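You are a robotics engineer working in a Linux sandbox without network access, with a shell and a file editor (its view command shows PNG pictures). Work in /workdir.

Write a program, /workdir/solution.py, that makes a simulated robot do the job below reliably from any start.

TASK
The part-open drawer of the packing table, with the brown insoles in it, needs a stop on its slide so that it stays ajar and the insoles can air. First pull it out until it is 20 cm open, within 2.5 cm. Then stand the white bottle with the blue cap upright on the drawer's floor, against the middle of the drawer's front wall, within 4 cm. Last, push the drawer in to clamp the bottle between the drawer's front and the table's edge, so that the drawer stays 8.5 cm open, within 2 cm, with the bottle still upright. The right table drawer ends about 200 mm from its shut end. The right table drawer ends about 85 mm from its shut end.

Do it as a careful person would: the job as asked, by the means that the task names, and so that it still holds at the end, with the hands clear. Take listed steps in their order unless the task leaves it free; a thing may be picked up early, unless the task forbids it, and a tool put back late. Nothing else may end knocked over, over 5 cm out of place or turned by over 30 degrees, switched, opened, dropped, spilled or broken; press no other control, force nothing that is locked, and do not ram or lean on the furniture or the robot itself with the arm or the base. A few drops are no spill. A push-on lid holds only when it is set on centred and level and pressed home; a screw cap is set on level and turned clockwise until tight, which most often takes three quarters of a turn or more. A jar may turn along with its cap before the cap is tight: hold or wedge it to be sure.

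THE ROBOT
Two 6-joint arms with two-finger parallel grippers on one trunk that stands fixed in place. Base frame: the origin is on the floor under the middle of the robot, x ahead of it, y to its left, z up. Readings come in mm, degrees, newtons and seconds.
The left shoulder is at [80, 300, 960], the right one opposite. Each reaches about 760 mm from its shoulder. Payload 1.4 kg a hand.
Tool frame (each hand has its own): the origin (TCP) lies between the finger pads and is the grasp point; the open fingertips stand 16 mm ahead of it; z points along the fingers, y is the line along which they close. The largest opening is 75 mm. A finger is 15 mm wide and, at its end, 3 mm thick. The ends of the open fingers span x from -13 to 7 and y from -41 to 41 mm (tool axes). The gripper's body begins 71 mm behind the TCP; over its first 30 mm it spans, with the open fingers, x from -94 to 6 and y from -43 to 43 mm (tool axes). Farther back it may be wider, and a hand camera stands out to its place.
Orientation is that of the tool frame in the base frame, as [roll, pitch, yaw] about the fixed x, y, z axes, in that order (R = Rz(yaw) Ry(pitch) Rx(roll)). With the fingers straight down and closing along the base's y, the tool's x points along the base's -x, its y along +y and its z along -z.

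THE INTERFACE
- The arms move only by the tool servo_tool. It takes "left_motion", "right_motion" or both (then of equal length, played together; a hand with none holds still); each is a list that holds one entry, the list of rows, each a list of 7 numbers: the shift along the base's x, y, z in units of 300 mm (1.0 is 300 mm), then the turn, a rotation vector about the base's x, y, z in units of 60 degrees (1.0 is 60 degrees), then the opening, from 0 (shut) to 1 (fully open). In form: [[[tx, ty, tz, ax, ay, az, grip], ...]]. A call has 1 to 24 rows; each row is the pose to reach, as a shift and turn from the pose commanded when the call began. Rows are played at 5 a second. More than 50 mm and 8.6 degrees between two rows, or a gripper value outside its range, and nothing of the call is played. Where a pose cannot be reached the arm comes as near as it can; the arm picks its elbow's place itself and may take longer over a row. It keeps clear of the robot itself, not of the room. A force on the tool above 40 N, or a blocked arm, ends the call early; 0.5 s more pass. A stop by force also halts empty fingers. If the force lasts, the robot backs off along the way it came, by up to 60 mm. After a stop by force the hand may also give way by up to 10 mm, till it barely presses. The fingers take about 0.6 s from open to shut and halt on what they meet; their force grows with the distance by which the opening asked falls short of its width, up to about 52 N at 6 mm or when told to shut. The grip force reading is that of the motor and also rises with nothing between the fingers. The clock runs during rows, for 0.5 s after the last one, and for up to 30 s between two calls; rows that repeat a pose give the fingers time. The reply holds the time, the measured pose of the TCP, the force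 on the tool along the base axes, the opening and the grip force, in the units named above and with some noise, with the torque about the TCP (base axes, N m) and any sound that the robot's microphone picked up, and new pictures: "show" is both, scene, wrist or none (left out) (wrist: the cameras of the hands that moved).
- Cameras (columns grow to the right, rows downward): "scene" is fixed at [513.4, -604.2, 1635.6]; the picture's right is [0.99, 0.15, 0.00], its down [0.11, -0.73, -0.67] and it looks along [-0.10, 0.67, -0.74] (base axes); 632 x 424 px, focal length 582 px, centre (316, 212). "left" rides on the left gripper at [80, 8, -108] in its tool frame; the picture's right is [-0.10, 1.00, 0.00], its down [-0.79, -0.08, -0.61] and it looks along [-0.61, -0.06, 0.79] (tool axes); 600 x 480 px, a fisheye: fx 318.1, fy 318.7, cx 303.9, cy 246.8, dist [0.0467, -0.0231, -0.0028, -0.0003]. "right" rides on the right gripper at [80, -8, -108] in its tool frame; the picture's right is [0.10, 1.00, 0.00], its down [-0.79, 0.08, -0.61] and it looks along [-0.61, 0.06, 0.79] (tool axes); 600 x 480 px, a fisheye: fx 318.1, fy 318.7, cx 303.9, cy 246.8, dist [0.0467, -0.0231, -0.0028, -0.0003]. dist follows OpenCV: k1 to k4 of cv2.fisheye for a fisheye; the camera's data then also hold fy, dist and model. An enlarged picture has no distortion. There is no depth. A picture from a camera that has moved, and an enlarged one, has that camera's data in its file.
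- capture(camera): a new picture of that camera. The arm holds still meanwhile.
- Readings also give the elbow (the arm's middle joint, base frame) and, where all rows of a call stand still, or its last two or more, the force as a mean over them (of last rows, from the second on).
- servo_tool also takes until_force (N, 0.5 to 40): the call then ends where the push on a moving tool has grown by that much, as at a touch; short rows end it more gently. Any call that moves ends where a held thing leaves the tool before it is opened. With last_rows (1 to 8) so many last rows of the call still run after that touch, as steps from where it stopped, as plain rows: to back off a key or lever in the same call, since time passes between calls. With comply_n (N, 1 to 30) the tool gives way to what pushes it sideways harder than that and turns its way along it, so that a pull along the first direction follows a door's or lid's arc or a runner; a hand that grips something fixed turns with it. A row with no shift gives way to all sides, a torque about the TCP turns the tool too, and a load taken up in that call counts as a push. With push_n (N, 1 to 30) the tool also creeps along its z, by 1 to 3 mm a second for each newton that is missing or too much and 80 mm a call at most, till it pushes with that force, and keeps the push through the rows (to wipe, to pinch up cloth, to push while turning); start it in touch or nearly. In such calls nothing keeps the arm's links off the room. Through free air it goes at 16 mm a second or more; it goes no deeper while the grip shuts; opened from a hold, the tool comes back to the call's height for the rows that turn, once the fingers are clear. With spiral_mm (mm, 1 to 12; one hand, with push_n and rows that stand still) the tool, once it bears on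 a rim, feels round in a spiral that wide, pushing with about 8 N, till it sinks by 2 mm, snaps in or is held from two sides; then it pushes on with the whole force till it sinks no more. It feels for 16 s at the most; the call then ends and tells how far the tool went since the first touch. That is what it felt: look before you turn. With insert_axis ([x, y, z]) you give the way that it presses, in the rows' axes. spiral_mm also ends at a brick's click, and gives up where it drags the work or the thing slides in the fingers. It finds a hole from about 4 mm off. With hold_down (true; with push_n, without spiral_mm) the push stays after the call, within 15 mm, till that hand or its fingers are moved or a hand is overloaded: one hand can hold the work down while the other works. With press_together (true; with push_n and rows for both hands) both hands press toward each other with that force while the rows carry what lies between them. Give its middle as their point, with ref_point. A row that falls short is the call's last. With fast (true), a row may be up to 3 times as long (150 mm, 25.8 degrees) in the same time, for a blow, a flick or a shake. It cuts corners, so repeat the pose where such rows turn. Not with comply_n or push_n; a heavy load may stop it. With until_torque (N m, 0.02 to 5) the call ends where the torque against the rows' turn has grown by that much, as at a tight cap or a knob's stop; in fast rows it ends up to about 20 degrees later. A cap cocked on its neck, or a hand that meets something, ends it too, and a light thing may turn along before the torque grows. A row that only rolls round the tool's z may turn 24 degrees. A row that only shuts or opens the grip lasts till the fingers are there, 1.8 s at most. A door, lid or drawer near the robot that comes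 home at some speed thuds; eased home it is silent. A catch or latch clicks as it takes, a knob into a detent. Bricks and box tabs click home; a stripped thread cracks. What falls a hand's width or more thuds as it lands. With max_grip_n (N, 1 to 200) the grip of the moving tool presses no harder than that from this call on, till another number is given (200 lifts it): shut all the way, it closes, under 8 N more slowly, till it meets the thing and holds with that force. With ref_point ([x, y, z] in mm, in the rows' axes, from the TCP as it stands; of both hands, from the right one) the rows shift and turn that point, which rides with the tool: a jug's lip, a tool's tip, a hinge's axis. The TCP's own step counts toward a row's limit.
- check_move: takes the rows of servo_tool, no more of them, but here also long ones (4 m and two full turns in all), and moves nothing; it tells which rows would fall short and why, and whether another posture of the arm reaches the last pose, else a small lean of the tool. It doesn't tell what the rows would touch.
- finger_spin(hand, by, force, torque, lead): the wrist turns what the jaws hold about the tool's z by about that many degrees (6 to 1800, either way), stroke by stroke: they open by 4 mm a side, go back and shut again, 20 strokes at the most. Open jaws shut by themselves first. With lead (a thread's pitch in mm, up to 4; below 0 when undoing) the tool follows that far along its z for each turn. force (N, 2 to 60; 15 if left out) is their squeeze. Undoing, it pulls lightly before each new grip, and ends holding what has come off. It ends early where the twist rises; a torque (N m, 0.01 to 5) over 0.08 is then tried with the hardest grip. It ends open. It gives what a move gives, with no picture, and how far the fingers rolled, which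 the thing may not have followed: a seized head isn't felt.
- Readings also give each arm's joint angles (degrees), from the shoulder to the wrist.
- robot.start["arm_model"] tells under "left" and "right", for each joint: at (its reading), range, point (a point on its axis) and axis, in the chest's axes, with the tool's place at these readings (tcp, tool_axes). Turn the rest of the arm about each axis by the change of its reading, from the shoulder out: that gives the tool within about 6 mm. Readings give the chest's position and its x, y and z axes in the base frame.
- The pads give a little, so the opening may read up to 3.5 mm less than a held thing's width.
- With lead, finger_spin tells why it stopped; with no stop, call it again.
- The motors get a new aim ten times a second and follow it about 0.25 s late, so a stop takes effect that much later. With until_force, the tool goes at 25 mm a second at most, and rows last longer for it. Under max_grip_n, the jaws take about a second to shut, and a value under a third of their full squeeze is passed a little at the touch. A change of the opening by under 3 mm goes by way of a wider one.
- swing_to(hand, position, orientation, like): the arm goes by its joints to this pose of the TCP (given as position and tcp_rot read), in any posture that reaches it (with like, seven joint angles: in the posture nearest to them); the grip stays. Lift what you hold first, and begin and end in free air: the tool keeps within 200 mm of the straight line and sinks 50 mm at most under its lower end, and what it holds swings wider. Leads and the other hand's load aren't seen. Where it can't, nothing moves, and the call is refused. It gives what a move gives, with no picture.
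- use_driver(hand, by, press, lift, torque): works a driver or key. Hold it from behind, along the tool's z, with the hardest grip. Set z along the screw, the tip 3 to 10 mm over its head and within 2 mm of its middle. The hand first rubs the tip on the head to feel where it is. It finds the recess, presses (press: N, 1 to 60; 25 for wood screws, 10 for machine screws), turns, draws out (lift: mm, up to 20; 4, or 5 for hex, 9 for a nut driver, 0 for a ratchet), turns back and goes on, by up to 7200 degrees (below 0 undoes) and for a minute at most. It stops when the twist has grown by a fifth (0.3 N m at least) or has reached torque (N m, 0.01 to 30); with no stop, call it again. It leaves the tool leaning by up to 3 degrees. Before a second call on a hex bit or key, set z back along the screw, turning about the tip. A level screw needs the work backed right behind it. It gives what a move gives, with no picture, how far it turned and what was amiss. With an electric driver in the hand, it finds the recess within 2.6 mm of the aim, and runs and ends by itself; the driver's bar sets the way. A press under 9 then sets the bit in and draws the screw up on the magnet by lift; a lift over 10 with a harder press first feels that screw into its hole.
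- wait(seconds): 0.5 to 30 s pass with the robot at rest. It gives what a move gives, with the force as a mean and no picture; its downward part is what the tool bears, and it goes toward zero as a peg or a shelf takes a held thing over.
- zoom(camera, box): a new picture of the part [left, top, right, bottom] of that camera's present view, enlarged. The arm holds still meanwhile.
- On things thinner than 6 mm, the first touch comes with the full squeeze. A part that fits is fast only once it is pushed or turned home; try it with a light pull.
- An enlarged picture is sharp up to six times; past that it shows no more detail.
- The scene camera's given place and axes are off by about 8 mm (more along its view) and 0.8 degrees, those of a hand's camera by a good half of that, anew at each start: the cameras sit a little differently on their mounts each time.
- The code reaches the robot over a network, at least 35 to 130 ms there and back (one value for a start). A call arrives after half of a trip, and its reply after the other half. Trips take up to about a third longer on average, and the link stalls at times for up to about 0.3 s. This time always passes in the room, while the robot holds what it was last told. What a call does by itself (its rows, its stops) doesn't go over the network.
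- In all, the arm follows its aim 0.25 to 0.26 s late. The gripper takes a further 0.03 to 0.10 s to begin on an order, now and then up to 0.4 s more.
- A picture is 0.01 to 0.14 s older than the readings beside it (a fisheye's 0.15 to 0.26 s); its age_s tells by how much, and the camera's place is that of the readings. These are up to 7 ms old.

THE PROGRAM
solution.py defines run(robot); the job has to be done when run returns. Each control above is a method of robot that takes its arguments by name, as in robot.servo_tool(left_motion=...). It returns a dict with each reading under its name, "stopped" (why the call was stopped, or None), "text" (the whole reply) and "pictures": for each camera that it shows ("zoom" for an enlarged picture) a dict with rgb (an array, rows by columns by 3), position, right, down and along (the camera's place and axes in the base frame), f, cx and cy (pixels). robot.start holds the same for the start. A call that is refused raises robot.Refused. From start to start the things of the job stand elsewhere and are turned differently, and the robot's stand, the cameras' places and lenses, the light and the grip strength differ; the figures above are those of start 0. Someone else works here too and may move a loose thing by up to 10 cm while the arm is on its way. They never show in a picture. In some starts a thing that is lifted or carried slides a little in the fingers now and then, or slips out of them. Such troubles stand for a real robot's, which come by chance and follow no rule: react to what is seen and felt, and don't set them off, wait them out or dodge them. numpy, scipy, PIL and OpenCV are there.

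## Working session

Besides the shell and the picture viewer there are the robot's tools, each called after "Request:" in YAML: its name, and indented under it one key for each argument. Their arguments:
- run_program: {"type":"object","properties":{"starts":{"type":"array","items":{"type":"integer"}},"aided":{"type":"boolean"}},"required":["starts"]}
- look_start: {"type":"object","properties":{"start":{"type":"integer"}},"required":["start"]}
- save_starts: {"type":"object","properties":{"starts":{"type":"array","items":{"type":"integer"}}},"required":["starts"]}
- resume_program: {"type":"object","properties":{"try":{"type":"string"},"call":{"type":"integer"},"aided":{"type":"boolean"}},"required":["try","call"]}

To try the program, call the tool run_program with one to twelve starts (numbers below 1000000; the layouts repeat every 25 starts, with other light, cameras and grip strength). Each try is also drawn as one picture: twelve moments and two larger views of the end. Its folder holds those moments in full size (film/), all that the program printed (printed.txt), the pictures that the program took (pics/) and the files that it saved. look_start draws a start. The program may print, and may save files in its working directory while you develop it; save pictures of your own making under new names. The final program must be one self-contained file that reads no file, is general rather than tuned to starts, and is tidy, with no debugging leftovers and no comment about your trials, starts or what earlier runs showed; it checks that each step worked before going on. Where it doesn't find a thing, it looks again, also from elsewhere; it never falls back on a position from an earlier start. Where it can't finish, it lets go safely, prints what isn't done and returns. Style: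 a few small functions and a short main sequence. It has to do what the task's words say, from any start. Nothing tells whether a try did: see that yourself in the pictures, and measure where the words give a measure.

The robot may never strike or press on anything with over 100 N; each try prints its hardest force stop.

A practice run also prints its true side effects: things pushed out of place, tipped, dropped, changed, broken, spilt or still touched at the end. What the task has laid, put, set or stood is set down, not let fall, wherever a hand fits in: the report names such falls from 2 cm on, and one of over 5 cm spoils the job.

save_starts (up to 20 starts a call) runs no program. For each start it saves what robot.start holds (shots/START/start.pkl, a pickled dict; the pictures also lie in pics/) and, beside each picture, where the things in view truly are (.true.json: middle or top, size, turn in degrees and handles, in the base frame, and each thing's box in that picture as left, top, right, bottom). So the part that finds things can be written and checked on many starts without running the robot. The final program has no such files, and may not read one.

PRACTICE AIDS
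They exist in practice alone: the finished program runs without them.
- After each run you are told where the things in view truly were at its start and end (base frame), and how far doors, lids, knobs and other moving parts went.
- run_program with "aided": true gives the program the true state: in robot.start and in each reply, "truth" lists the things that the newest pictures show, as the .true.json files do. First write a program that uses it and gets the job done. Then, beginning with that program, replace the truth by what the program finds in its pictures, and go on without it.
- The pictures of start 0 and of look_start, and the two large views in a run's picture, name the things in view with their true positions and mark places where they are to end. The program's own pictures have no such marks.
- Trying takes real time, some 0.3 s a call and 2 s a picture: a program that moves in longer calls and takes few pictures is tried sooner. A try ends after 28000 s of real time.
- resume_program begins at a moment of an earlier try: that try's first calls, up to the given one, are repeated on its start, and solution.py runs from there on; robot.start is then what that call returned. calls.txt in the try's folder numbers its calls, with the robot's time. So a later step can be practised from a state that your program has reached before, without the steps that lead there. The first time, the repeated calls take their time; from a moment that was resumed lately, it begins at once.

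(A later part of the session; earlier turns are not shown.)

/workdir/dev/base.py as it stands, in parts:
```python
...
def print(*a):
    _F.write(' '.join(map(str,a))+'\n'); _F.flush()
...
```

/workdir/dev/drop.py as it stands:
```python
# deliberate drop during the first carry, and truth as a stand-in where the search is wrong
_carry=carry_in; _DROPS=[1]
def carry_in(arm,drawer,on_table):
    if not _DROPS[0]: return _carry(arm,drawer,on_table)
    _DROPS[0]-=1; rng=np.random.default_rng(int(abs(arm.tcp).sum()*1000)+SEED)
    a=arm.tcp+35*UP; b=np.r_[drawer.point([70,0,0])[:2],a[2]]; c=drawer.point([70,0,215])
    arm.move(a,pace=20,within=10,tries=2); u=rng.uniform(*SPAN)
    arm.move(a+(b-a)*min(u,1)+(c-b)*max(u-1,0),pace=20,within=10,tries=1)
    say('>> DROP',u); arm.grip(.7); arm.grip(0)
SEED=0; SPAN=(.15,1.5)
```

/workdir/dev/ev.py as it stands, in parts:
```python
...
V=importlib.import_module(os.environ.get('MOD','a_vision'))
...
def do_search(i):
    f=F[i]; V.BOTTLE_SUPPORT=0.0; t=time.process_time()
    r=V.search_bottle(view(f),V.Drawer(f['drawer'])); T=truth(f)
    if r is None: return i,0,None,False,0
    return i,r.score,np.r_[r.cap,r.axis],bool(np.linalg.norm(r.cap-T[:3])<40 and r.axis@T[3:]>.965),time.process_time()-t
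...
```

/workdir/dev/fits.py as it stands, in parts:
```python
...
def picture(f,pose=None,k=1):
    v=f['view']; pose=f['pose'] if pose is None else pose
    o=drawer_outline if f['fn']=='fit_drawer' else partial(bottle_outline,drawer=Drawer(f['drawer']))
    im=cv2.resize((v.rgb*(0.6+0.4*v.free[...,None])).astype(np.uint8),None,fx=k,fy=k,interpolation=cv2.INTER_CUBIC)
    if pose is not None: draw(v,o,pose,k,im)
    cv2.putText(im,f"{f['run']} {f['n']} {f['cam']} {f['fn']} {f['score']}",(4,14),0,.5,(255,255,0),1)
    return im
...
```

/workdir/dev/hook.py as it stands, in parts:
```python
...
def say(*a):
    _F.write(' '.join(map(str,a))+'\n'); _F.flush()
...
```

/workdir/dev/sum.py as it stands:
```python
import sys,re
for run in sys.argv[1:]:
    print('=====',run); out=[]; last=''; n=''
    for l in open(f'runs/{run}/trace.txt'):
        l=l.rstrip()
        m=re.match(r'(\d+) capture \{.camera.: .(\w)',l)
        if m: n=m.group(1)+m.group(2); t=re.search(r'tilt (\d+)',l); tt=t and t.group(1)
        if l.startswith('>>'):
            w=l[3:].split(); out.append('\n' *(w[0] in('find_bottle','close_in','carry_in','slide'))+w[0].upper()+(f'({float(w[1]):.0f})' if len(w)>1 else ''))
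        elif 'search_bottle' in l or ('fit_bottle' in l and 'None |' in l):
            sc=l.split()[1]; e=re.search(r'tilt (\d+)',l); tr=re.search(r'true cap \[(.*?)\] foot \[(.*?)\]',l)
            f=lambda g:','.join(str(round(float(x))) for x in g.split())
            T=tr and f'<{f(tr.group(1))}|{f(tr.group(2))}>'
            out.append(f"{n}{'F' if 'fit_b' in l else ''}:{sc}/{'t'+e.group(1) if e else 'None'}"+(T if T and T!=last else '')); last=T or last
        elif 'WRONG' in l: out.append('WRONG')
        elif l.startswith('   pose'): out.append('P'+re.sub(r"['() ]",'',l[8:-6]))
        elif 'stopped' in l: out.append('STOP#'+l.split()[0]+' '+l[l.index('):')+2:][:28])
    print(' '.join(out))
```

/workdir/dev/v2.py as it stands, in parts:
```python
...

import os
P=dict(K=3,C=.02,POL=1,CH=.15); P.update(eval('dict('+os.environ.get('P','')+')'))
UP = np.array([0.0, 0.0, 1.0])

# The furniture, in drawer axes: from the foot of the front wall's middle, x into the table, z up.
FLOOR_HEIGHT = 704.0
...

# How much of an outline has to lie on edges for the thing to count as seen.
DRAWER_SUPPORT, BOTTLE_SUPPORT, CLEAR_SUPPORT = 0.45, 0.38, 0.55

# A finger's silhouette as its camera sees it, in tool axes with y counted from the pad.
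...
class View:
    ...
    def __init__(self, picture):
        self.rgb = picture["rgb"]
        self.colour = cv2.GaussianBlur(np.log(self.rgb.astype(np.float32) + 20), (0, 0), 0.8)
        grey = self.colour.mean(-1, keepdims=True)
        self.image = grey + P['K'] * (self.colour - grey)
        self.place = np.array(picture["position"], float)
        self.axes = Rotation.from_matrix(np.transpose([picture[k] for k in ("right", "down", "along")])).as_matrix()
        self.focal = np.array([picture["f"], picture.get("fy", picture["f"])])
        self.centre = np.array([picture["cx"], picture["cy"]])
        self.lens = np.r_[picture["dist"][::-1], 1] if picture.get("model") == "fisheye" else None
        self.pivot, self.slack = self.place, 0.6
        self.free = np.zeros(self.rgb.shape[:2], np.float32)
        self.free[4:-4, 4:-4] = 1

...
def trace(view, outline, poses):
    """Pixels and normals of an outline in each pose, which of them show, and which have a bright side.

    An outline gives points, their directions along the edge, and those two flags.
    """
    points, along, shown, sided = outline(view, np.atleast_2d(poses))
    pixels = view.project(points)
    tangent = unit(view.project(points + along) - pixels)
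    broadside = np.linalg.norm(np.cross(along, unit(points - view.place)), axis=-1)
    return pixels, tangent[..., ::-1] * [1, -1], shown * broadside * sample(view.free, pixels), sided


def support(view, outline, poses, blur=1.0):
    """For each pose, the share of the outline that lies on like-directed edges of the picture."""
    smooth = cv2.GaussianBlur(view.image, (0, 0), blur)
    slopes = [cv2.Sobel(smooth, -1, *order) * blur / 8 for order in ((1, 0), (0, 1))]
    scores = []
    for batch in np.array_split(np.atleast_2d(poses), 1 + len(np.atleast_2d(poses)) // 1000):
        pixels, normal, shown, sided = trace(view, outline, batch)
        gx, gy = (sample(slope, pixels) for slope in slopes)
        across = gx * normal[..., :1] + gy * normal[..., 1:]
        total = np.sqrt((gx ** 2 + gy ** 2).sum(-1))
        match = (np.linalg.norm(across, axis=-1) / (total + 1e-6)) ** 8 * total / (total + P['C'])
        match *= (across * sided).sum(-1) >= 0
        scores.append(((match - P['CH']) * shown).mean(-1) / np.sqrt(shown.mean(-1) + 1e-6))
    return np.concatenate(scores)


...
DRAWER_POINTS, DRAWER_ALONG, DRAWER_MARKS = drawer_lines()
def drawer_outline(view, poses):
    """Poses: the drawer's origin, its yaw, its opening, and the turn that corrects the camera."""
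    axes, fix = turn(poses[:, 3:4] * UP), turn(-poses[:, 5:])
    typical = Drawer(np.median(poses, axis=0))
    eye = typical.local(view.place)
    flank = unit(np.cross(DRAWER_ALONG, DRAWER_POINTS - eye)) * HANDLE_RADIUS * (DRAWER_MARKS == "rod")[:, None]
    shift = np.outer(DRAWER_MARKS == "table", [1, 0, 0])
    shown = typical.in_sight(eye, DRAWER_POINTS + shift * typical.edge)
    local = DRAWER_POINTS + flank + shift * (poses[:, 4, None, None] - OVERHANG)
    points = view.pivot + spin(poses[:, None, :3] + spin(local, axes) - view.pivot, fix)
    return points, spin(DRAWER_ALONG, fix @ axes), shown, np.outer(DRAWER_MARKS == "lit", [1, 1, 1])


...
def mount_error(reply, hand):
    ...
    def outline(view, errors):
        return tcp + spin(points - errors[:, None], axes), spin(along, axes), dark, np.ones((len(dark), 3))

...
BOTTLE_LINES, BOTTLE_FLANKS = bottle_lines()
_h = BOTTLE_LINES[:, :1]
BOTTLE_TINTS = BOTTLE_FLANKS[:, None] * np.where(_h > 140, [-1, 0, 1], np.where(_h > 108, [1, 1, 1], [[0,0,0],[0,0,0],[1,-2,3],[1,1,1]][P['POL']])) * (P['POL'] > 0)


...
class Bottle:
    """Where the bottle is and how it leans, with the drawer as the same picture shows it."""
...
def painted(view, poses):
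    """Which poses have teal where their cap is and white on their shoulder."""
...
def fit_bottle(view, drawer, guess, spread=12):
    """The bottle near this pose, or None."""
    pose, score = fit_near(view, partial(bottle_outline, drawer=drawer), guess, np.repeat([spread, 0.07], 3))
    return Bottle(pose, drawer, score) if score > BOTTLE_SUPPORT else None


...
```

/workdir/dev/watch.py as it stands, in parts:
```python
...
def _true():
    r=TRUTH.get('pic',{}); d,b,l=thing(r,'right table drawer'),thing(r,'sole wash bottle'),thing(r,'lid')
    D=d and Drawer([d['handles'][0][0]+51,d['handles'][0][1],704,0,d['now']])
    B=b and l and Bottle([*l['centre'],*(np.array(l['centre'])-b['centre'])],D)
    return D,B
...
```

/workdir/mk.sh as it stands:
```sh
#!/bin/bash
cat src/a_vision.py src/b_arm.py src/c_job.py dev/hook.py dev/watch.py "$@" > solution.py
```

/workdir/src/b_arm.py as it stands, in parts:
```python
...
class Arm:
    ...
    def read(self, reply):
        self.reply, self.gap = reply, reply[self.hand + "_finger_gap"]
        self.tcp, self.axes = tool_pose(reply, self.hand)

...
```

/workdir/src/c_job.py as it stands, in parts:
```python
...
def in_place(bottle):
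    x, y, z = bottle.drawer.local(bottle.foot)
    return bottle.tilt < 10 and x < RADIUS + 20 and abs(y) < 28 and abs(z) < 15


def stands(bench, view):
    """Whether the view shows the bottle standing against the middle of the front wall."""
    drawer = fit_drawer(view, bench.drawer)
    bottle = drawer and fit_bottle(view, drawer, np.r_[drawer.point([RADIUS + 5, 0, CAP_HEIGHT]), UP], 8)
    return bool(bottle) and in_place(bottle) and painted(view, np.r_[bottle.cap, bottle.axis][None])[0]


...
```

```bash
cd /workdir; cp src/a_vision.py dev/v1.py; cp dev/v2.py src/a_vision.py; python - <<'EOF'
p='src/a_vision.py'; s=open(p).read()
def rep(a,b):
    global s
    assert s.count(a)==1,(s.count(a),a)
    s=s.replace(a,b)
rep('''import os
P=dict(K=3,C=.02,POL=1,CH=.15); P.update(eval('dict('+os.environ.get('P','')+')'))
''','')
rep('''self.image = grey + P['K'] * (self.colour - grey)
''','''self.image = grey + 3 * (self.colour - grey)
''')
rep("P['C']","0.02"); rep("P['CH']","CHANCE")
rep('''# How much of an outline has to lie on edges for the thing to count as seen.
DRAWER_SUPPORT, BOTTLE_SUPPORT, CLEAR_SUPPORT = 0.45, 0.38, 0.55
''','''# The share of any outline that meets edges by chance, and how much more it takes to count as seen.
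CHANCE = 0.15
DRAWER_SUPPORT, FIT_SUPPORT, SEARCH_SUPPORT, CLEAR_SUPPORT = 0.22, 0.17, 0.24, 0.32
''')
rep('''    """Pixels and normals of an outline in each pose, which of them show, and which have a bright side.

    An outline gives points, their directions along the edge, and those two flags.
    """
    points, along, shown, sided = outline''','''    """Pixels, normals, weights and tints of an outline in each pose.

    An outline gives points, their directions along the edge, which of them show, and as tints the
    change of colour that is to be expected across the edge, if any.
    """
    points, along, shown, sided = outline''')
rep('''"""For each pose, the share of the outline that lies on like-directed edges of the picture."""''','''"""For each pose, how much better than by chance the outline lies on like-directed edges of the picture."""''')
rep('''_h = BOTTLE_LINES[:, :1]
BOTTLE_TINTS = BOTTLE_FLANKS[:, None] * np.where(_h > 140, [-1, 0, 1], np.where(_h > 108, [1, 1, 1], [[0,0,0],[0,0,0],[1,-2,3],[1,1,1]][P['POL']])) * (P['POL'] > 0)
''','''BOTTLE_TINTS = BOTTLE_FLANKS[:, None] * np.where(BOTTLE_LINES[:, :1] > 140, BLUER, BRIGHTER * (BOTTLE_LINES[:, :1] > 108))
''')
rep('''UP = np.array([0.0, 0.0, 1.0])
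''','''UP = np.array([0.0, 0.0, 1.0])
BRIGHTER, BLUER = np.array([1, 1, 1]), np.array([-1, 0, 1])
''')
rep('np.outer(DRAWER_MARKS == "lit", [1, 1, 1])','np.outer(DRAWER_MARKS == "lit", BRIGHTER)')
rep('dark, np.ones((len(dark), 3))','dark, np.outer(dark, BRIGHTER)')
rep('''np.repeat([spread, 0.07], 3))
    return Bottle(pose, drawer, score) if score > BOTTLE_SUPPORT''','''np.repeat([spread, 0.07], 3))
    return Bottle(pose, drawer, score) if score > FIT_SUPPORT''')
rep('score > BOTTLE_SUPPORT','score > SEARCH_SUPPORT')
s=s.replace('sided','tints')
open(p,'w').write(s)
p='src/c_job.py'; s=open(p).read()
rep(''' and in_place(bottle) and painted(view, np.r_[bottle.cap, bottle.axis][None])[0]''',''' and in_place(bottle)''')
open(p,'w').write(s)
p='dev/ev.py'; s=open(p).read()
s=s.replace('V.BOTTLE_SUPPORT=0.0','V.SEARCH_SUPPORT=V.FIT_SUPPORT=-1'); open(p,'w').write(s)
EOF
cat > dev/check.py <<'EOF'
_search=search_bottle
def search_bottle(view,drawer,slack=15):
    r=_search(view,drawer,slack); D,B=_true()
    if r and B and not (np.linalg.norm(r.cap-B.cap)<45 and r.axis@B.axis>.94): say('   WRONG')
    return r
EOF
./mk.sh dev/drop.py dev/check.py; python dev/sim.py && echo ok
```

```text
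ok
```

Request:
run_program:
  starts: [5,6,9,35,38,42,48,49]
  aided: true

```text
start 5: the program ran to its end; ended at 166 s after 99 calls; force stops 0; side effects: none; picture: runs/020_start5/film.png
truly, at the start (base frame, mm): right table drawer middle [659.0, 30.0, 732.0], slid to 140.0 (shut 0.0, open 340.0); sole wash bottle middle [694.0, 12.0, 919.0], turned -102.0 degrees; inside of the right drawer top [733.0, 30.0, 704.0], turned -90.0 degrees; right insole middle [695.0, 149.0, 709.0], turned -92.0 degrees; right insole middle [701.0, 151.0, 706.0], turned -89.0 degrees; lid middle [694.0, 12.0, 993.0], turned -102.0 degrees; emergency stop button middle [729.0, -572.0, 929.0], slid to 0.0 (shut 0.0, open 8.0)
truly, at the end (base frame, mm): right table drawer middle [715.0, 30.0, 732.0], slid to 83.7 (shut 0.0, open 340.0); sole wash bottle middle [621.0, 28.0, 783.0], turned -110.0 degrees; inside of the right drawer top [789.0, 30.0, 704.0], turned -90.0 degrees; lid middle [619.0, 27.0, 858.0], turned -110.0 degrees; right insole middle [751.0, 149.0, 709.0], turned -92.0 degrees; emergency stop button middle [729.0, -572.0, 929.0], slid to 0.0 (shut 0.0, open 8.0); right insole middle [758.0, 151.0, 706.0], turned -89.0 degrees
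truly, parts that move: right table drawer slides from 0 (shut) to 340 (open) mm: 140 at the start, 83.7 to 199.1 on the way, 83.7 at the end; emergency stop button slides from 0 (shut) to 8 (open) mm: 0 at the start, 0 to 0 on the way, 0 at the end; detector power button slides from 0 (shut) to 3 (open) mm: -0 at the start, -0 to -0 on the way, -0 at the end; small right shoe strap turns from 0 (shut) to 47 (open) degrees: 22 at the start, 22 to 22 on the way, 22 at the end; small right shoe tongue turns from 0 (shut) to -55 (open) degrees: -50 at the start, -50 to -50 on the way, -50 at the end; small right shoe strap middle turns from 0 (shut) to 43 (open) degrees: 17.9 at the start, 17.9 to 17.9 on the way, 17.9 at the end; small right shoe strap root turns from 0 (shut) to 33 (open) degrees: 8 at the start, 8 to 8 on the way, 8 at the end

start 6: the program ran to its end; ended at 188 s after 100 calls; force stops 0; side effects: wash bottle tipped; wash bottle was dropped, not set down; picture: runs/020_start6/film.png
truly, at the start (base frame, mm): right table drawer middle [609.0, 30.0, 732.0], slid to 140.0 (shut 0.0, open 340.0); sole wash bottle middle [666.0, -31.0, 919.0], turned 71.0 degrees; right insole middle [645.0, 149.0, 709.0], turned -92.0 degrees; right insole middle [651.0, 151.0, 706.0], turned -89.0 degrees; emergency stop button middle [679.0, -572.0, 929.0], slid to 0.0 (shut 0.0, open 8.0); lid middle [666.0, -31.0, 993.0], turned 71.0 degrees; red stop button middle [679.0, -638.0, 912.0], slid to -0.0 (shut 0.0, open 4.0)
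truly, at the end (base frame, mm): right table drawer middle [549.0, 30.0, 732.0], slid to 199.8 (shut 0.0, open 340.0); sole wash bottle middle [545.0, -73.0, 732.0], turned 28.0 degrees; inside of the right drawer top [623.0, 30.0, 704.0], turned -90.0 degrees; lid middle [580.0, -138.0, 732.0], turned 28.0 degrees; right insole middle [585.0, 149.0, 709.0], turned -92.0 degrees; right insole middle [592.0, 151.0, 706.0], turned -89.0 degrees; emergency stop button middle [679.0, -572.0, 929.0], slid to 0.0 (shut 0.0, open 8.0); left insole middle [693.0, -79.0, 706.0], turned -90.0 degrees; red stop button middle [679.0, -638.0, 912.0], slid to -0.0 (shut 0.0, open 4.0); left insole middle [698.0, 39.0, 706.0], turned -90.0 degrees
truly, parts that move: right table drawer slides from 0 (shut) to 340 (open) mm: 140 at the start, 140 to 199.8 on the way, 199.8 at the end; emergency stop button slides from 0 (shut) to 8 (open) mm: 0 at the start, 0 to 0 on the way, 0 at the end; red stop button slides from 0 (shut) to 4 (open) mm: -0 at the start, -0 to -0 on the way, -0 at the end; detector power button slides from 0 (shut) to 3 (open) mm: -0 at the start, -0 to -0 on the way, -0 at the end; small right shoe strap turns from 0 (shut) to 47 (open) degrees: 22 at the start, 22 to 22 on the way, 22 at the end; small right shoe strap middle turns from 0 (shut) to 43 (open) degrees: 17.9 at the start, 17.9 to 17.9 on the way, 17.9 at the end; small right shoe strap root turns from 0 (shut) to 33 (open) degrees: 8 at the start, 8 to 8 on the way, 8 at the end
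Not done: the bottle does not stand against the front wall

start 9: the program ran to its end; ended at 214 s after 133 calls; force stops 0; side effects: none; picture: runs/020_start9/film.png
truly, at the start (base frame, mm): right table drawer middle [609.0, 30.0, 732.0], slid to 140.0 (shut 0.0, open 340.0); sole wash bottle middle [659.0, -21.0, 919.0], turned 68.0 degrees; inside of the right drawer top [683.0, 30.0, 704.0], turned -90.0 degrees; right insole middle [645.0, 149.0, 709.0], turned -92.0 degrees; right insole middle [651.0, 151.0, 706.0], turned -89.0 degrees; emergency stop button middle [679.0, -572.0, 929.0], slid to 0.0 (shut 0.0, open 8.0); lid middle [659.0, -21.0, 993.0], turned 68.0 degrees; red stop button middle [679.0, -638.0, 912.0], slid to -0.0 (shut 0.0, open 4.0)
truly, at the end (base frame, mm): right table drawer middle [664.0, 30.0, 732.0], slid to 84.8 (shut 0.0, open 340.0); sole wash bottle middle [570.0, 26.0, 783.0], turned -149.0 degrees; inside of the right drawer top [738.0, 30.0, 704.0], turned -90.0 degrees; lid middle [570.0, 26.0, 858.0], turned -149.0 degrees; right insole middle [700.0, 149.0, 709.0], turned -92.0 degrees; right insole middle [707.0, 151.0, 706.0], turned -89.0 degrees; emergency stop button middle [679.0, -572.0, 929.0], slid to 0.0 (shut 0.0, open 8.0); red stop button middle [679.0, -638.0, 912.0], slid to -0.0 (shut 0.0, open 4.0)
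truly, parts that move: right table drawer slides from 0 (shut) to 340 (open) mm: 140 at the start, 84.7 to 198.2 on the way, 84.8 at the end; emergency stop button slides from 0 (shut) to 8 (open) mm: 0 at the start, 0 to 0 on the way, 0 at the end; red stop button slides from 0 (shut) to 4 (open) mm: -0 at the start, -0 to -0 on the way, -0 at the end; detector power button slides from 0 (shut) to 3 (open) mm: -0 at the start, -0 to -0 on the way, -0 at the end; small right shoe strap turns from 0 (shut) to 47 (open) degrees: 22 at the start, 22 to 22 on the way, 22 at the end; small right shoe strap middle turns from 0 (shut) to 43 (open) degrees: 17.9 at the start, 17.9 to 17.9 on the way, 17.9 at the end; small right shoe strap root turns from 0 (shut) to 33 (open) degrees: 8 at the start, 8 to 8 on the way, 8 at the end

start 35: the program ran to its end; ended at 187 s after 109 calls; force stops 0; side effects: none; picture: runs/020_start35/film.png
truly, at the start (base frame, mm): right table drawer middle [609.0, 80.0, 732.0], slid to 140.0 (shut 0.0, open 340.0); sole wash bottle middle [647.0, 13.0, 919.0], turned 84.0 degrees; inside of the right drawer top [683.0, 80.0, 704.0], turned -90.0 degrees; right insole middle [645.0, 199.0, 709.0], turned -92.0 degrees; right insole middle [651.0, 201.0, 706.0], turned -89.0 degrees; emergency stop button middle [679.0, -522.0, 929.0], slid to 0.0 (shut 0.0, open 8.0); lid middle [647.0, 13.0, 993.0], turned 83.0 degrees; red stop button middle [679.0, -588.0, 912.0], slid to -0.0 (shut 0.0, open 4.0); green start button middle [679.0, -636.0, 912.0], slid to -0.0 (shut 0.0, open 4.0)
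truly, at the end (base frame, mm): right table drawer middle [664.0, 80.0, 732.0], slid to 84.7 (shut 0.0, open 340.0); sole wash bottle middle [570.0, 73.0, 783.0], turned 148.0 degrees; lid middle [570.0, 73.0, 858.0], turned 148.0 degrees; emergency stop button middle [679.0, -522.0, 929.0], slid to 0.0 (shut 0.0, open 8.0); right insole middle [707.0, 206.0, 709.0], turned -99.0 degrees; right insole middle [713.0, 207.0, 706.0], turned -95.0 degrees; red stop button middle [679.0, -588.0, 912.0], slid to -0.0 (shut 0.0, open 4.0); green start button middle [679.0, -636.0, 912.0], slid to -0.0 (shut 0.0, open 4.0)
truly, parts that move: right table drawer slides from 0 (shut) to 340 (open) mm: 140 at the start, 84.7 to 198.9 on the way, 84.7 at the end; emergency stop button slides from 0 (shut) to 8 (open) mm: 0 at the start, 0 to 0 on the way, 0 at the end; red stop button slides from 0 (shut) to 4 (open) mm: -0 at the start, -0 to -0 on the way, -0 at the end; green start button slides from 0 (shut) to 4 (open) mm: -0 at the start, -0 to -0 on the way, -0 at the end; detector power button slides from 0 (shut) to 3 (open) mm: -0 at the start, -0 to -0 on the way, -0 at the end; small right shoe strap turns from 0 (shut) to 47 (open) degrees: 22 at the start, 22 to 22 on the way, 22 at the end; small right shoe strap middle turns from 0 (shut) to 43 (open) degrees: 17.9 at the start, 17.9 to 17.9 on the way, 17.9 at the end; small right shoe tongue turns from 0 (shut) to -55 (open) degrees: -50 at the start, -50 to -50 on the way, -50 at the end

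start 38: the program ran to its end; ended at 176 s after 108 calls; force stops 0; side effects: wash bottle was dropped, not set down; sole wash bottle was let fall 15 cm into its place; picture: runs/020_start38/film.png
truly, at the start (base frame, mm): right table drawer middle [659.0, 30.0, 732.0], slid to 140.0 (shut 0.0, open 340.0); sole wash bottle middle [708.0, -46.0, 919.0], turned 161.0 degrees; right insole middle [695.0, 149.0, 709.0], turned -92.0 degrees; right insole middle [701.0, 151.0, 706.0], turned -89.0 degrees; lid middle [708.0, -46.0, 993.0], turned 161.0 degrees; emergency stop button middle [729.0, -572.0, 929.0], slid to 0.0 (shut 0.0, open 8.0)
truly, at the end (base frame, mm): right table drawer middle [714.0, 30.0, 732.0], slid to 84.6 (shut 0.0, open 340.0); sole wash bottle middle [621.0, 33.0, 783.0], turned 32.0 degrees; inside of the right drawer top [788.0, 30.0, 704.0], turned -90.0 degrees; lid middle [619.0, 32.0, 858.0], turned 32.0 degrees; right insole middle [750.0, 149.0, 709.0], turned -92.0 degrees; emergency stop button middle [729.0, -572.0, 929.0], slid to 0.0 (shut 0.0, open 8.0); right insole middle [757.0, 151.0, 706.0], turned -89.0 degrees
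truly, parts that move: right table drawer slides from 0 (shut) to 340 (open) mm: 140 at the start, 84.5 to 200.7 on the way, 84.6 at the end; emergency stop button slides from 0 (shut) to 8 (open) mm: 0 at the start, 0 to 0 on the way, 0 at the end; detector power button slides from 0 (shut) to 3 (open) mm: -0 at the start, -0 to -0 on the way, -0 at the end; small right shoe strap turns from 0 (shut) to 47 (open) degrees: 22 at the start, 22 to 22 on the way, 22 at the end; small right shoe strap middle turns from 0 (shut) to 43 (open) degrees: 17.9 at the start, 17.9 to 17.9 on the way, 17.9 at the end; small right shoe strap root turns from 0 (shut) to 33 (open) degrees: 8 at the start, 8 to 8 on the way, 8 at the end

start 42: the program ran to its end; ended at 201 s after 117 calls; force stops 0; side effects: wash bottle was dropped, not set down; sole wash bottle was let fall 9 cm into its place; picture: runs/020_start42/film.png
truly, at the start (base frame, mm): right table drawer middle [609.0, -20.0, 732.0], slid to 140.0 (shut 0.0, open 340.0); sole wash bottle middle [660.0, -42.0, 919.0], turned 112.0 degrees; right insole middle [645.0, 99.0, 709.0], turned -92.0 degrees; right insole middle [651.0, 101.0, 706.0], turned -89.0 degrees; lid middle [660.0, -42.0, 993.0], turned 112.0 degrees; emergency stop button middle [679.0, -622.0, 929.0], slid to 0.0 (shut 0.0, open 8.0); left insole middle [752.0, -129.0, 706.0], turned -90.0 degrees
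truly, at the end (base frame, mm): right table drawer middle [664.0, -20.0, 732.0], slid to 84.5 (shut 0.0, open 340.0); sole wash bottle middle [571.0, -34.0, 783.0], turned 33.0 degrees; inside of the right drawer top [738.0, -20.0, 704.0], turned -90.0 degrees; lid middle [569.0, -34.0, 858.0], turned 33.0 degrees; right insole middle [700.0, 99.0, 709.0], turned -92.0 degrees; right insole middle [707.0, 101.0, 706.0], turned -89.0 degrees; emergency stop button middle [679.0, -622.0, 929.0], slid to 0.0 (shut 0.0, open 8.0)
truly, parts that move: right table drawer slides from 0 (shut) to 340 (open) mm: 140 at the start, 84.5 to 200 on the way, 84.5 at the end; emergency stop button slides from 0 (shut) to 8 (open) mm: 0 at the start, 0 to 0 on the way, 0 at the end; detector power button slides from 0 (shut) to 3 (open) mm: -0 at the start, -0 to -0 on the way, -0 at the end; small right shoe strap turns from 0 (shut) to 47 (open) degrees: 22 at the start, 22 to 22 on the way, 22 at the end; small right shoe tongue turns from 0 (shut) to -55 (open) degrees: -50 at the start, -50 to -50 on the way, -50 at the end; small right shoe strap middle turns from 0 (shut) to 43 (open) degrees: 17.9 at the start, 17.9 to 17.9 on the way, 17.9 at the end; small right shoe strap root turns from 0 (shut) to 33 (open) degrees: 8 at the start, 8 to 8 on the way, 8 at the end

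start 48: the program ran to its end; ended at 261 s after 165 calls; force stops 0; side effects: none; picture: runs/020_start48/film.png
truly, at the start (base frame, mm): right table drawer middle [659.0, 80.0, 732.0], slid to 140.0 (shut 0.0, open 340.0); sole wash bottle middle [699.0, 29.0, 919.0], turned 78.0 degrees; inside of the right drawer top [733.0, 80.0, 704.0], turned -90.0 degrees; right insole middle [695.0, 199.0, 709.0], turned -92.0 degrees; right insole middle [701.0, 201.0, 706.0], turned -89.0 degrees; emergency stop button middle [729.0, -522.0, 929.0], slid to 0.0 (shut 0.0, open 8.0); lid middle [699.0, 29.0, 993.0], turned 78.0 degrees; red stop button middle [729.0, -588.0, 912.0], slid to -0.0 (shut 0.0, open 4.0)
truly, at the end (base frame, mm): right table drawer middle [714.0, 80.0, 732.0], slid to 84.5 (shut 0.0, open 340.0); sole wash bottle middle [621.0, 81.0, 784.0], turned 92.0 degrees; inside of the right drawer top [788.0, 80.0, 704.0], turned -90.0 degrees; lid middle [619.0, 82.0, 858.0], turned 92.0 degrees; emergency stop button middle [729.0, -522.0, 929.0], slid to 0.0 (shut 0.0, open 8.0); right insole middle [755.0, 202.0, 709.0], turned -94.0 degrees; right insole middle [761.0, 203.0, 706.0], turned -91.0 degrees; red stop button middle [729.0, -588.0, 912.0], slid to -0.0 (shut 0.0, open 4.0)
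truly, parts that move: right table drawer slides from 0 (shut) to 340 (open) mm: 140 at the start, 84.5 to 203.2 on the way, 84.5 at the end; emergency stop button slides from 0 (shut) to 8 (open) mm: 0 at the start, 0 to 0 on the way, 0 at the end; red stop button slides from 0 (shut) to 4 (open) mm: -0 at the start, -0 to -0 on the way, -0 at the end; detector power button slides from 0 (shut) to 3 (open) mm: -0 at the start, -0 to -0 on the way, -0 at the end; small right shoe strap turns from 0 (shut) to 47 (open) degrees: 22 at the start, 22 to 22 on the way, 22 at the end; small right shoe tongue turns from 0 (shut) to -55 (open) degrees: -50 at the start, -50 to -50 on the way, -50 at the end; small right shoe strap middle turns from 0 (shut) to 43 (open) degrees: 17.9 at the start, 17.9 to 17.9 on the way, 17.9 at the end; small right shoe strap root turns from 0 (shut) to 33 (open) degrees: 8 at the start, 8 to 8 on the way, 8 at the end

start 49: the program ran to its end; ended at 191 s after 113 calls; force stops 0; side effects: wash bottle was dropped, not set down; sole wash bottle was let fall 15 cm into its place; picture: runs/020_start49/film.png
truly, at the start (base frame, mm): right table drawer middle [609.0, 30.0, 732.0], slid to 140.0 (shut 0.0, open 340.0); sole wash bottle middle [648.0, -42.0, 919.0], turned -20.0 degrees; right insole middle [645.0, 149.0, 709.0], turned -92.0 degrees; right insole middle [651.0, 151.0, 706.0], turned -89.0 degrees; lid middle [648.0, -42.0, 993.0], turned -20.0 degrees; emergency stop button middle [679.0, -572.0, 929.0], slid to 0.0 (shut 0.0, open 8.0); red stop button middle [679.0, -638.0, 912.0], slid to -0.0 (shut 0.0, open 4.0)
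truly, at the end (base frame, mm): right table drawer middle [664.0, 30.0, 732.0], slid to 84.8 (shut 0.0, open 340.0); sole wash bottle middle [570.0, 37.0, 783.0], turned -120.0 degrees; lid middle [570.0, 37.0, 857.0], turned -120.0 degrees; right insole middle [700.0, 149.0, 709.0], turned -92.0 degrees; right insole middle [707.0, 151.0, 706.0], turned -89.0 degrees; emergency stop button middle [679.0, -572.0, 929.0], slid to 0.0 (shut 0.0, open 8.0); red stop button middle [679.0, -638.0, 912.0], slid to -0.0 (shut 0.0, open 4.0)
truly, parts that move: right table drawer slides from 0 (shut) to 340 (open) mm: 140 at the start, 84.8 to 199.9 on the way, 84.8 at the end; emergency stop button slides from 0 (shut) to 8 (open) mm: 0 at the start, 0 to 0 on the way, 0 at the end; red stop button slides from 0 (shut) to 4 (open) mm: -0 at the start, -0 to -0 on the way, -0 at the end; detector power button slides from 0 (shut) to 3 (open) mm: -0 at the start, -0 to -0 on the way, -0 at the end; small right shoe strap turns from 0 (shut) to 47 (open) degrees: 22 at the start, 22 to 22 on the way, 22 at the end; small right shoe strap middle turns from 0 (shut) to 43 (open) degrees: 17.9 at the start, 17.9 to 17.9 on the way, 17.9 at the end; small right shoe tongue turns from 0 (shut) to -55 (open) degrees: -50 at the start, -50 to -50 on the way, -50 at the end
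```

```bash
cd /workdir; python dev/sum.py $(cd runs; ls -d 020_*) | sed 's/PLAN_GRASP //g; s/FIND_BOTTLE //; s/,y_z,0.0,/,/g; s/yaw,//g; s/SLIDE(200) //' | grep -v '^ *$' | cut -c1-300
```

```text
===== 020_start35
20s:0.46/t1<223,-67,289|223,-67,136> Pleft,-20,dip,20,room,111 
CLOSE_IN 22l:0.33/t1 Pleft,-20,dip,20,room,103 DROP(1) LET_GO 
42s:0.17/None<50,143,27|124,9,27> 44r:0.35/t90 Pleft,119,dip,80,room,8 
CLOSE_IN 47l:0.44/t91 Pleft,-144,dip,80,y_z,-0.17,room,8 SWING_UPRIGHT 
CARRY_IN LINE_UP LOWER(27) LET_GO STANDS YES 
SLIDE(75) STANDS YES
===== 020_start38
21s:0.46/t0<235,-76,289|235,-76,136> Pright,20,dip,10,room,81 
CLOSE_IN 23r:0.38/t1 Pright,20,dip,10,room,89 DROP(1) LET_GO 
41s:0.39/t91<71,-188,28|87,-36,28> Pright,59,dip,78,y_z,-0.09,room,4 
CLOSE_IN 44r:0.45/t91 Pright,61,dip,78,y_z,-0.09,room,9 SWING_UPRIGHT 
CARRY_IN LINE_UP LOWER(23) LET_GO STANDS YES 
SLIDE(75) STANDS YES
===== 020_start42
21s:0.34/t1<237,-22,289|237,-22,136> Pright,20,dip,20,room,100 
CLOSE_IN 23r:0.36/t3 Pright,20,dip,20,room,106 DROP(1) LET_GO 
42s:0.34/t90<51,-196,28|72,-44,28> Pright,-118,dip,79,y_z,0.07,room,9 
CLOSE_IN 45r:0.43/t91 Pright,-111,dip,81,y_z,0.04,room,6 SWING_UPRIGHT STOP#57  the held thing left the too 
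CARRY_IN LET_GO 
62s:0.33/t1<106,-64,153|106,-64,0> Pright,20,dip,30,room,17 
CLOSE_IN 64r:0.45/t1 Pright,20,dip,30,room,17 
CARRY_IN LINE_UP LOWER(18) LET_GO STANDS YES 
SLIDE(75) STANDS YES
===== 020_start48
20s:0.48/t0<222,-51,289|222,-51,136> Pleft,-20,dip,10,room,83 
CLOSE_IN 23l:0.35/t2 Pleft,-20,dip,10,room,107 DROP(1) LET_GO 
42s:0.2/None<35,137,28|115,6,28> 45r:0.39/t91 Pleft,-73,dip,58,y_z,-0.15,room,-6 
CLOSE_IN 49l:0.38/t91 Pleft,-93,dip,76,y_z,-0.14,room,-7 SWING_UPRIGHT 
CARRY_IN LINE_UP 73rF:0.07/None<83,3,199|144,-19,60> 75rF:0.12/None<60,2,184|120,-19,45> 77rF:0.16/None<48,3,177|108,-18,38> 79rF:0.13/None<45,3,174|104,-20,35> LOWER(19) LET_GO STANDS 95rF:0.13/None<2,22,114|113,-23,19> NO 
98s:0.41/t50 Pleft,-25,dip,50,y_z,-0.15,room,3 
CLOSE_IN 101l:0.29/t54 Pleft,-22,dip,36,y_z,-0.16,room,6 SWING_UPRIGHT 
CARRY_IN LINE_UP LOWER(23) LET_GO STANDS YES 
SLIDE(75) STANDS YES
===== 020_start49
19s:0.41/t1<225,-72,289|225,-72,136> Pright,20,dip,20,room,108 
CLOSE_IN 22r:0.38/t2 Pright,20,dip,20,room,106 DROP(1) LET_GO 
45s:0.29/t89<61,-184,28|77,-32,28> 47r:0.39/t90 Pright,164,dip,87,y_z,0.05,room,11 
CLOSE_IN 49r:0.44/t91 Pright,163,dip,87,y_z,0.06,room,13 SWING_UPRIGHT 
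CARRY_IN LINE_UP LOWER(20) LET_GO STANDS YES 
SLIDE(75) STANDS YES
===== 020_start5
20s:0.48/t0<220,-18,289|220,-18,136> Pleft,-20,dip,10,room,88 
CLOSE_IN 23l:0.36/t3 Pleft,-20,dip,10,room,107 STOP#37  the held thing left the too DROP(1) LET_GO 
44s:0.49/t0<220,-1,289|220,-1,136> Pleft,-20,dip,10,room,86 
CLOSE_IN 47l:0.33/t4 Pleft,-20,dip,10,room,107 
CARRY_IN LINE_UP LOWER(25) LET_GO STANDS YES 
SLIDE(75) STANDS YES
===== 020_start6
21s:0.48/t1<243,-61,289|243,-61,136> Pright,20,dip,20,room,100 
CLOSE_IN 23r:0.38/t2 Pright,20,dip,20,room,112 DROP(1) LET_GO 
45s:0.09/None<157,-168,28|84,-33,28> 48r:0.42/t91 Pright,-5,dip,54,y_z,0.51,room,-3 
CLOSE_IN 50r:0.35/t89 Pright,-17,dip,60,y_z,-0.37,room,8 
58s:0.09/None 62r:0.42/t91 Pright,-5,dip,54,y_z,0.52,room,-3 
CLOSE_IN 64r:0.34/t91 Pright,-15,dip,62,y_z,-0.36,room,6 
72s:0.09/None 76r:0.41/t91 Pright,-5,dip,54,y_z,0.51,room,-3 
CLOSE_IN 78r:0.35/t91 Pright,-16,dip,62,y_z,-0.36,room,5 
86s:0.09/None 90r:0.42/t91 Pright,-5,dip,54,y_z,0.52,room,-3 
CLOSE_IN 92r:0.35/t91 Pright,-15,dip,62,y_z,-0.36,room,4
===== 020_start9
21s:0.46/t1<234,-51,289|234,-51,136> Pright,20,dip,10,room,82 
CLOSE_IN 24r:0.36/t4 Pright,20,dip,10,room,97 DROP(1) LET_GO 
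48s:0.25/t89<106,-205,28|139,-56,28> 51r:0.31/t95 54r:0.1/None 58l:0.32/t90 Pright,-9,dip,79,y_z,-0.19,room,9 
CLOSE_IN 64r:0.39/t91 Pright,-8,dip,78,y_z,-0.21,room,5 SWING_UPRIGHT 
CARRY_IN LINE_UP LOWER(19) LET_GO STANDS YES 
SLIDE(75) STANDS YES
```

```bash
cd /workdir; awk '/^48 /,/^58 /' runs/020_start6/trace.txt | cut -c1-250; echo; awk '/^49 /,/^58 /' runs/020_start42/trace.txt | cut -c1-220; echo; awk '/^55 /,/^69 /' runs/020_start48/trace.txt | cut -c1-220
```

```text
48 capture {'camera': 'right'} B[545.0, -73.0, 732.0] tilt 90 cap[580.0, -138.0, 732.0] open 199.8
   drawer 0.36 [424.4  29.8 706.    0.1 200.4] err [ 1.4 -0.2  2.   0.1  0.6] fix [-3.4 -0.8  1.3] 0.9 s
   search_bottle 0.42 cap [ 158.  -165.3   26.8] foot [ 84.  -31.5  30.3] tilt 91 | true cap [ 157. -168.   28.] foot [ 84.5 -33.3  28. ] abs err [2.6 2.6 0.8] 1.7 s
>> plan_grasp
   pose ('right', 'yaw', -5, 'dip', 54, 'y_z', 0.51, 'room', -3) 0.3 s
>> close_in
49 R t 87.9 21 d [41.5 14.2 -1.6] [  35.4   26.9 -142.8] -> [511.8, -124.7, 904.2] [147.0, 16.0, 108.9] F [-3.2, -2.0, 0.3] gap 47.0 0.0 
50 capture {'camera': 'right'} B[545.0, -73.0, 732.0] tilt 90 cap[580.0, -138.0, 732.0] open 199.8
   drawer 0.34 [423.6  33.1 705.8   0.1 201.9] err [0.6 3.1 1.8 0.1 2.1] fix [-3.2  0.1  1. ] 0.9 s
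   search_bottle 0.35 cap [ 153.2 -165.7   35.9] foot [ 81.5 -30.6  33.5] tilt 89 | true cap [ 157. -168.   28.] foot [ 84.5 -33.3  28. ] abs err [-3.   5.6  9.7] 1.3 s
>> plan_grasp
   pose ('right', 'yaw', -17, 'dip', 60, 'y_z', -0.37, 'room', 8) 0.1 s
51 R t 92.0 13 d [  9.3   2.  -37.4] [ 47.4  -8.4 -74.4] -> [517.5, -124.0, 890.2] [142.9, -1.4, 80.4] F [2.1, -0.4, 1.3] gap 47.0 0.0 
52 R t 92.7 13 d [  9.3   2.  -37.4] [ 47.4  -8.4 -74.4] -> [517.7, -124.3, 890.0] [142.9, -1.5, 80.4] F [1.1, 0.5, 1.4] gap 47.0 0.0 
53 capture {'camera': 'right'} B[545.0, -73.0, 732.0] tilt 90 cap[580.0, -138.0, 732.0] open 199.8
   fit_bottle 0.41 cap [ 156.2 -160.4   33. ] foot [ 86.3 -24.4  38.7] tilt 92 | true cap [ 157. -168.   28.] foot [ 84.5 -33.3  28. ] abs err [-0.1 11.   6.8] 1.7 s
54 R t 95.3 21 d [ 34.7   3.1 -98.1] [  76.6  -13.3 -121.4] -> [517.5, -124.5, 889.7] [142.9, -1.5, 80.2] F [0.9, 0.9, 1.4] gap 47.0 0.1 
55 capture {'camera': 'right'} B[545.0, -73.0, 732.0] tilt 90 cap[580.0, -138.0, 732.0] open 199.8
   fit_bottle 0.41 cap [ 155.9 -160.5   32.5] foot [ 85.8 -24.7  39.8] tilt 93 | true cap [ 157. -168.   28.] foot [ 84.5 -33.3  28. ] abs err [-0.3 10.8  6.3] 1.7 s
56 R t 97.9 21 d [  63.3   -5.7 -150.3] [  76.5  -13.5 -121.2] -> [517.8, -125.1, 889.6] [142.9, -1.6, 80.2] F [0.3, -0.3, 1.0] gap 47.0 0.1 
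>> find_bottle
57 R t 101.7 16 d [-120.2 -176.    -5. ] [-28.4  30.7  96.4] -> [396.5, -300.8, 883.5] [179.2, 0.3, 179.4] F [-4.0, 0.5, -0.9] gap 47.0 0.0 
58 capture {'camera': 'scene'} B[545.0, -73.0, 732.0] tilt 90 cap[580.0, -138.0, 732.0] open 199.8

49 R t 87.4 2 d [-1.8 -4.7 -4. ] [-0.1  0.7  0. ] -> [477.5, -210.4, 792.5] [177.9, -9.0, -97.7] F [-0.1, -0.2, 0.4] gap 46.4 0.1 
50 capture {'camera': 'right'} B[484.0, -143.0, 732.0] tilt 90 cap[474.0, -216.0, 732.0] open 199.9
   fit_bottle 0.41 cap [  49.7 -199.7   28.4] foot [ 65.1 -47.4  26.6] tilt 89 | true cap [  51. -196.   28.] foot [ 71.8 -44.4  28. ] abs err [1.9 0.5 1.7] 1.8 s
51 R t 90.9 5 d [ -2.1  -8.6 -58.3] [-0.  -0.   0.1] -> [476.6, -217.9, 735.4] [177.9, -8.9, -97.7] F [-0.1, 0.5, 1.9] gap 46.4 0.0 
>> swing_upright
52 R t 93.7 5 d [0. 0. 0.] [0. 0. 0.] -> [472.8, -219.2, 732.6] [177.1, -9.4, -97.4] F [-1.7, 0.2, 1.0] gap 31.1 7.4 
53 R t 95.5 6 d [ 9.9 32.2 46.1] [ 2.1 -2.3 -2.3] -> [477.3, -193.3, 764.4] [177.6, -7.8, -99.7] F [1.2, -0.6, -3.5] gap 31.0 5.9 
54 R t 96.7 3 d [ 5.4  6.3 14.3] [ 0.6 -1.5 -0.1] -> [484.4, -185.6, 779.8] [179.1, -6.7, -100.1] F [4.1, 1.4, -2.7] gap 31.0 6.1 
55 R t 98.5 6 d [ 4.5 29.6 38.1] [ 5.  -4.1 -6.3] -> [487.0, -155.8, 814.8] [-178.6, -1.4, -106.7] F [-0.9, -0.3, -3.1] gap 31.0 5.5 
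56 R t 100.0 5 d [ 8.  30.7 34.1] [  9.1  -7.7 -10.7] -> [498.2, -124.5, 849.6] [-174.4, 9.6, -117.5] F [8.3, 3.2, -1.5] gap 31.0 5.3 
57 R t 102.4 5 d [ 3.  30.3 19.2] [ 12.8  -9.6 -14.5] -> [509.0, -94.8, 878.6] [-171.6, 27.2, -131.3] F [-3.4, -1.8, 0.1] gap 14.8 0.9 stopped in row 5 (right hand): the held thing left the tool; the commanded pose is no
>> carry_in
>> let_go
58 R t 104.5 5 d [0. 0. 0.] [0. 0. 0.] -> [507.6, -94.5, 878.8] [-171.8, 27.1, -131.4] F [0.3, -0.1, 0.1] gap 67.9 0.1 

55 L t 96.5 5 d [ -2.1 -15.9 -57.1] [-0.1 -0.4  0.1] -> [522.1, 212.9, 737.7] [-173.0, 12.2, 123.4] F [0.7, 0.8, 3.2] gap 46.0 0.1 
56 L t 97.4 2 d [-7.5  2.4 -6.9] [ 0.2  1.6 -0.3] -> [521.7, 212.9, 736.6] [-173.0, 12.2, 123.3] F [0.1, 0.0, 4.5] gap 46.0 0.2 
57 L t 98.4 2 d [-7.1  2.4 -5.8] [ 0.2  1.6 -0.2] -> [516.8, 213.6, 726.0] [-172.3, 11.6, 123.4] F [6.0, -0.9, 2.2] gap 46.0 0.0 
58 L t 99.4 2 d [-2.2  1.7  4.8] [ 0.1  0.7 -0.1] -> [515.2, 213.7, 725.3] [-172.0, 11.4, 123.4] F [1.2, 0.2, 4.0] gap 46.0 0.0 
>> swing_upright
59 L t 102.1 5 d [0. 0. 0.] [0. 0. 0.] -> [506.3, 215.7, 724.5] [-170.4, 10.0, 123.5] F [5.6, 0.1, 2.0] gap 30.4 6.1 
60 L t 103.9 6 d [ 17.6 -28.7  46.9] [-0.9 -3.3  1.7] -> [508.5, 195.7, 750.9] [-170.5, 9.2, 124.9] F [12.1, -1.7, -4.4] gap 30.4 6.2 
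61 L t 105.3 4 d [15.4 -8.7 20.5] [-1.6 -3.7  0.3] -> [520.7, 187.3, 770.2] [-172.2, 11.8, 124.5] F [0.2, 0.6, -2.2] gap 30.4 5.4 
62 L t 107.0 6 d [ 11.8 -27.   42.8] [-2.3 -4.6  4.9] -> [534.0, 160.2, 811.7] [-174.7, 16.6, 129.2] F [-2.7, 0.5, -4.0] gap 30.2 4.4 
63 L t 108.6 5 d [  7.2 -26.6  34.3] [-3.1 -6.   7.2] -> [543.4, 132.0, 845.2] [-177.0, 22.9, 135.6] F [5.9, -0.4, -1.8] gap 30.2 5.1 
64 L t 109.9 4 d [  6.5 -25.1  22. ] [-4.3 -8.9 10.7] -> [545.2, 109.6, 860.2] [179.8, 30.7, 144.7] F [7.0, -2.3, -2.3] gap 30.4 5.6 
65 L t 110.9 2 d [ 4.7 -2.7  7. ] [-1.4 -1.2  0.1] -> [546.8, 109.3, 862.1] [-179.8, 31.3, 145.5] F [-0.6, 0.4, -4.6] gap 30.4 5.6 
66 L t 112.3 4 d [ 11.8 -29.1  12.4] [ -6.3 -12.2  13.1] -> [557.1, 80.0, 872.5] [178.6, 44.5, 156.8] F [6.2, -2.0, -2.6] gap 30.9 7.1 
67 L t 113.8 5 d [0. 0. 0.] [0. 0. 0.] -> [557.0, 79.8, 872.8] [179.1, 44.7, 157.4] F [6.0, -2.1, -3.5] gap 29.6 47.3 
>> carry_in
68 L t 114.9 2 d [ 0.   0.  16.7] [0. 0. 0.] -> [557.0, 79.4, 885.7] [179.1, 44.8, 157.4] F [-0.6, 1.4, -4.8] gap 29.6 47.9 
69 L t 115.9 2 d [-13.4   0.8  13.8] [ 0.   0.1 -0. ] -> [547.7, 77.8, 908.0] [178.9, 45.7, 157.2] F [0.1, 0.3, -3.3] gap 29.6 47.4 
```

```bash
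cd /workdir; python - <<'EOF'
import re,glob
for t in sorted(glob.glob('runs/0[12]*/trace.txt')):
    P=[]
    for l in open(t):
        if 'carry_in' in l or 'DROP' in l: break
        m=re.search(r'capture.*B\[(.*?)\]',l)
        if m: P.append([float(x) for x in m.group(1).split(',')])
    if P and max(abs(a-b) for p in P for a,b in zip(p,P[0]))>5: print(t,P[0],P[-1])
EOF
sed -n '/^33 /,/^39 /p' runs/020_start5/trace.txt | cut -c1-220
```

```text
runs/012_start1/trace.txt [463.0, 64.0, 732.0] [458.0, 54.0, 731.0]
runs/013_start1/trace.txt [463.0, 64.0, 732.0] [510.0, 31.0, 783.0]
runs/015_start0/trace.txt [595.0, -42.0, 920.0] [495.0, -43.0, 770.0]
runs/018_start0/trace.txt [473.0, 27.0, 783.0] [570.0, 27.0, 783.0]
33 L t 54.6 2 d [-1.3 -1.1 -0.5] [ 0.  -0.4  0.1] -> [688.1, 13.6, 1004.0] [-179.5, 79.6, 160.4] F [-0.4, 0.0, 1.5] gap 74.8 0.1 
34 L t 56.6 5 d [0. 0. 0.] [0. 0. 0.] -> [688.5, 12.9, 1005.1] [-179.5, 80.0, 160.4] F [-0.1, 0.3, 1.0] gap 30.9 52.0 
35 L t 57.7 3 d [ 0.  0. 35.] [0. 0. 0.] -> [683.7, 15.4, 1007.2] [178.6, 75.6, 158.5] F [-9.0, 4.3, -3.6] gap 30.7 52.0 
36 L t 58.9 3 d [ 4.8 -2.5 32.9] [0. 0. 0.] -> [692.7, 12.2, 1071.2] [-180.0, 80.2, 159.8] F [-1.8, 0.5, -0.2] gap 0.0 38.7 
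37 L t 59.6 9 d [-147.    17.1  -31.1] [0. 0. 0.] -> [691.8, 11.8, 1065.6] [179.9, 79.6, 159.6] F [-8.4, 4.4, -2.3] gap 0.0 38.7 stopped in row 1 (left hand): the held thing left the tool; the commanded pose is now the m
>> DROP 0.9775054630665381
38 L t 61.6 5 d [0. 0. 0.] [0. 0. 0.] -> [692.1, 12.0, 1066.8] [179.8, 79.8, 159.6] F [-2.4, 1.8, -0.8] gap 52.5 0.1 
39 L t 63.5 5 d [0. 0. 0.] [0. 0. 0.] -> [692.6, 11.5, 1071.5] [-179.8, 80.4, 159.9] F [2.2, -0.9, 1.1] gap 0.0 39.6 
```

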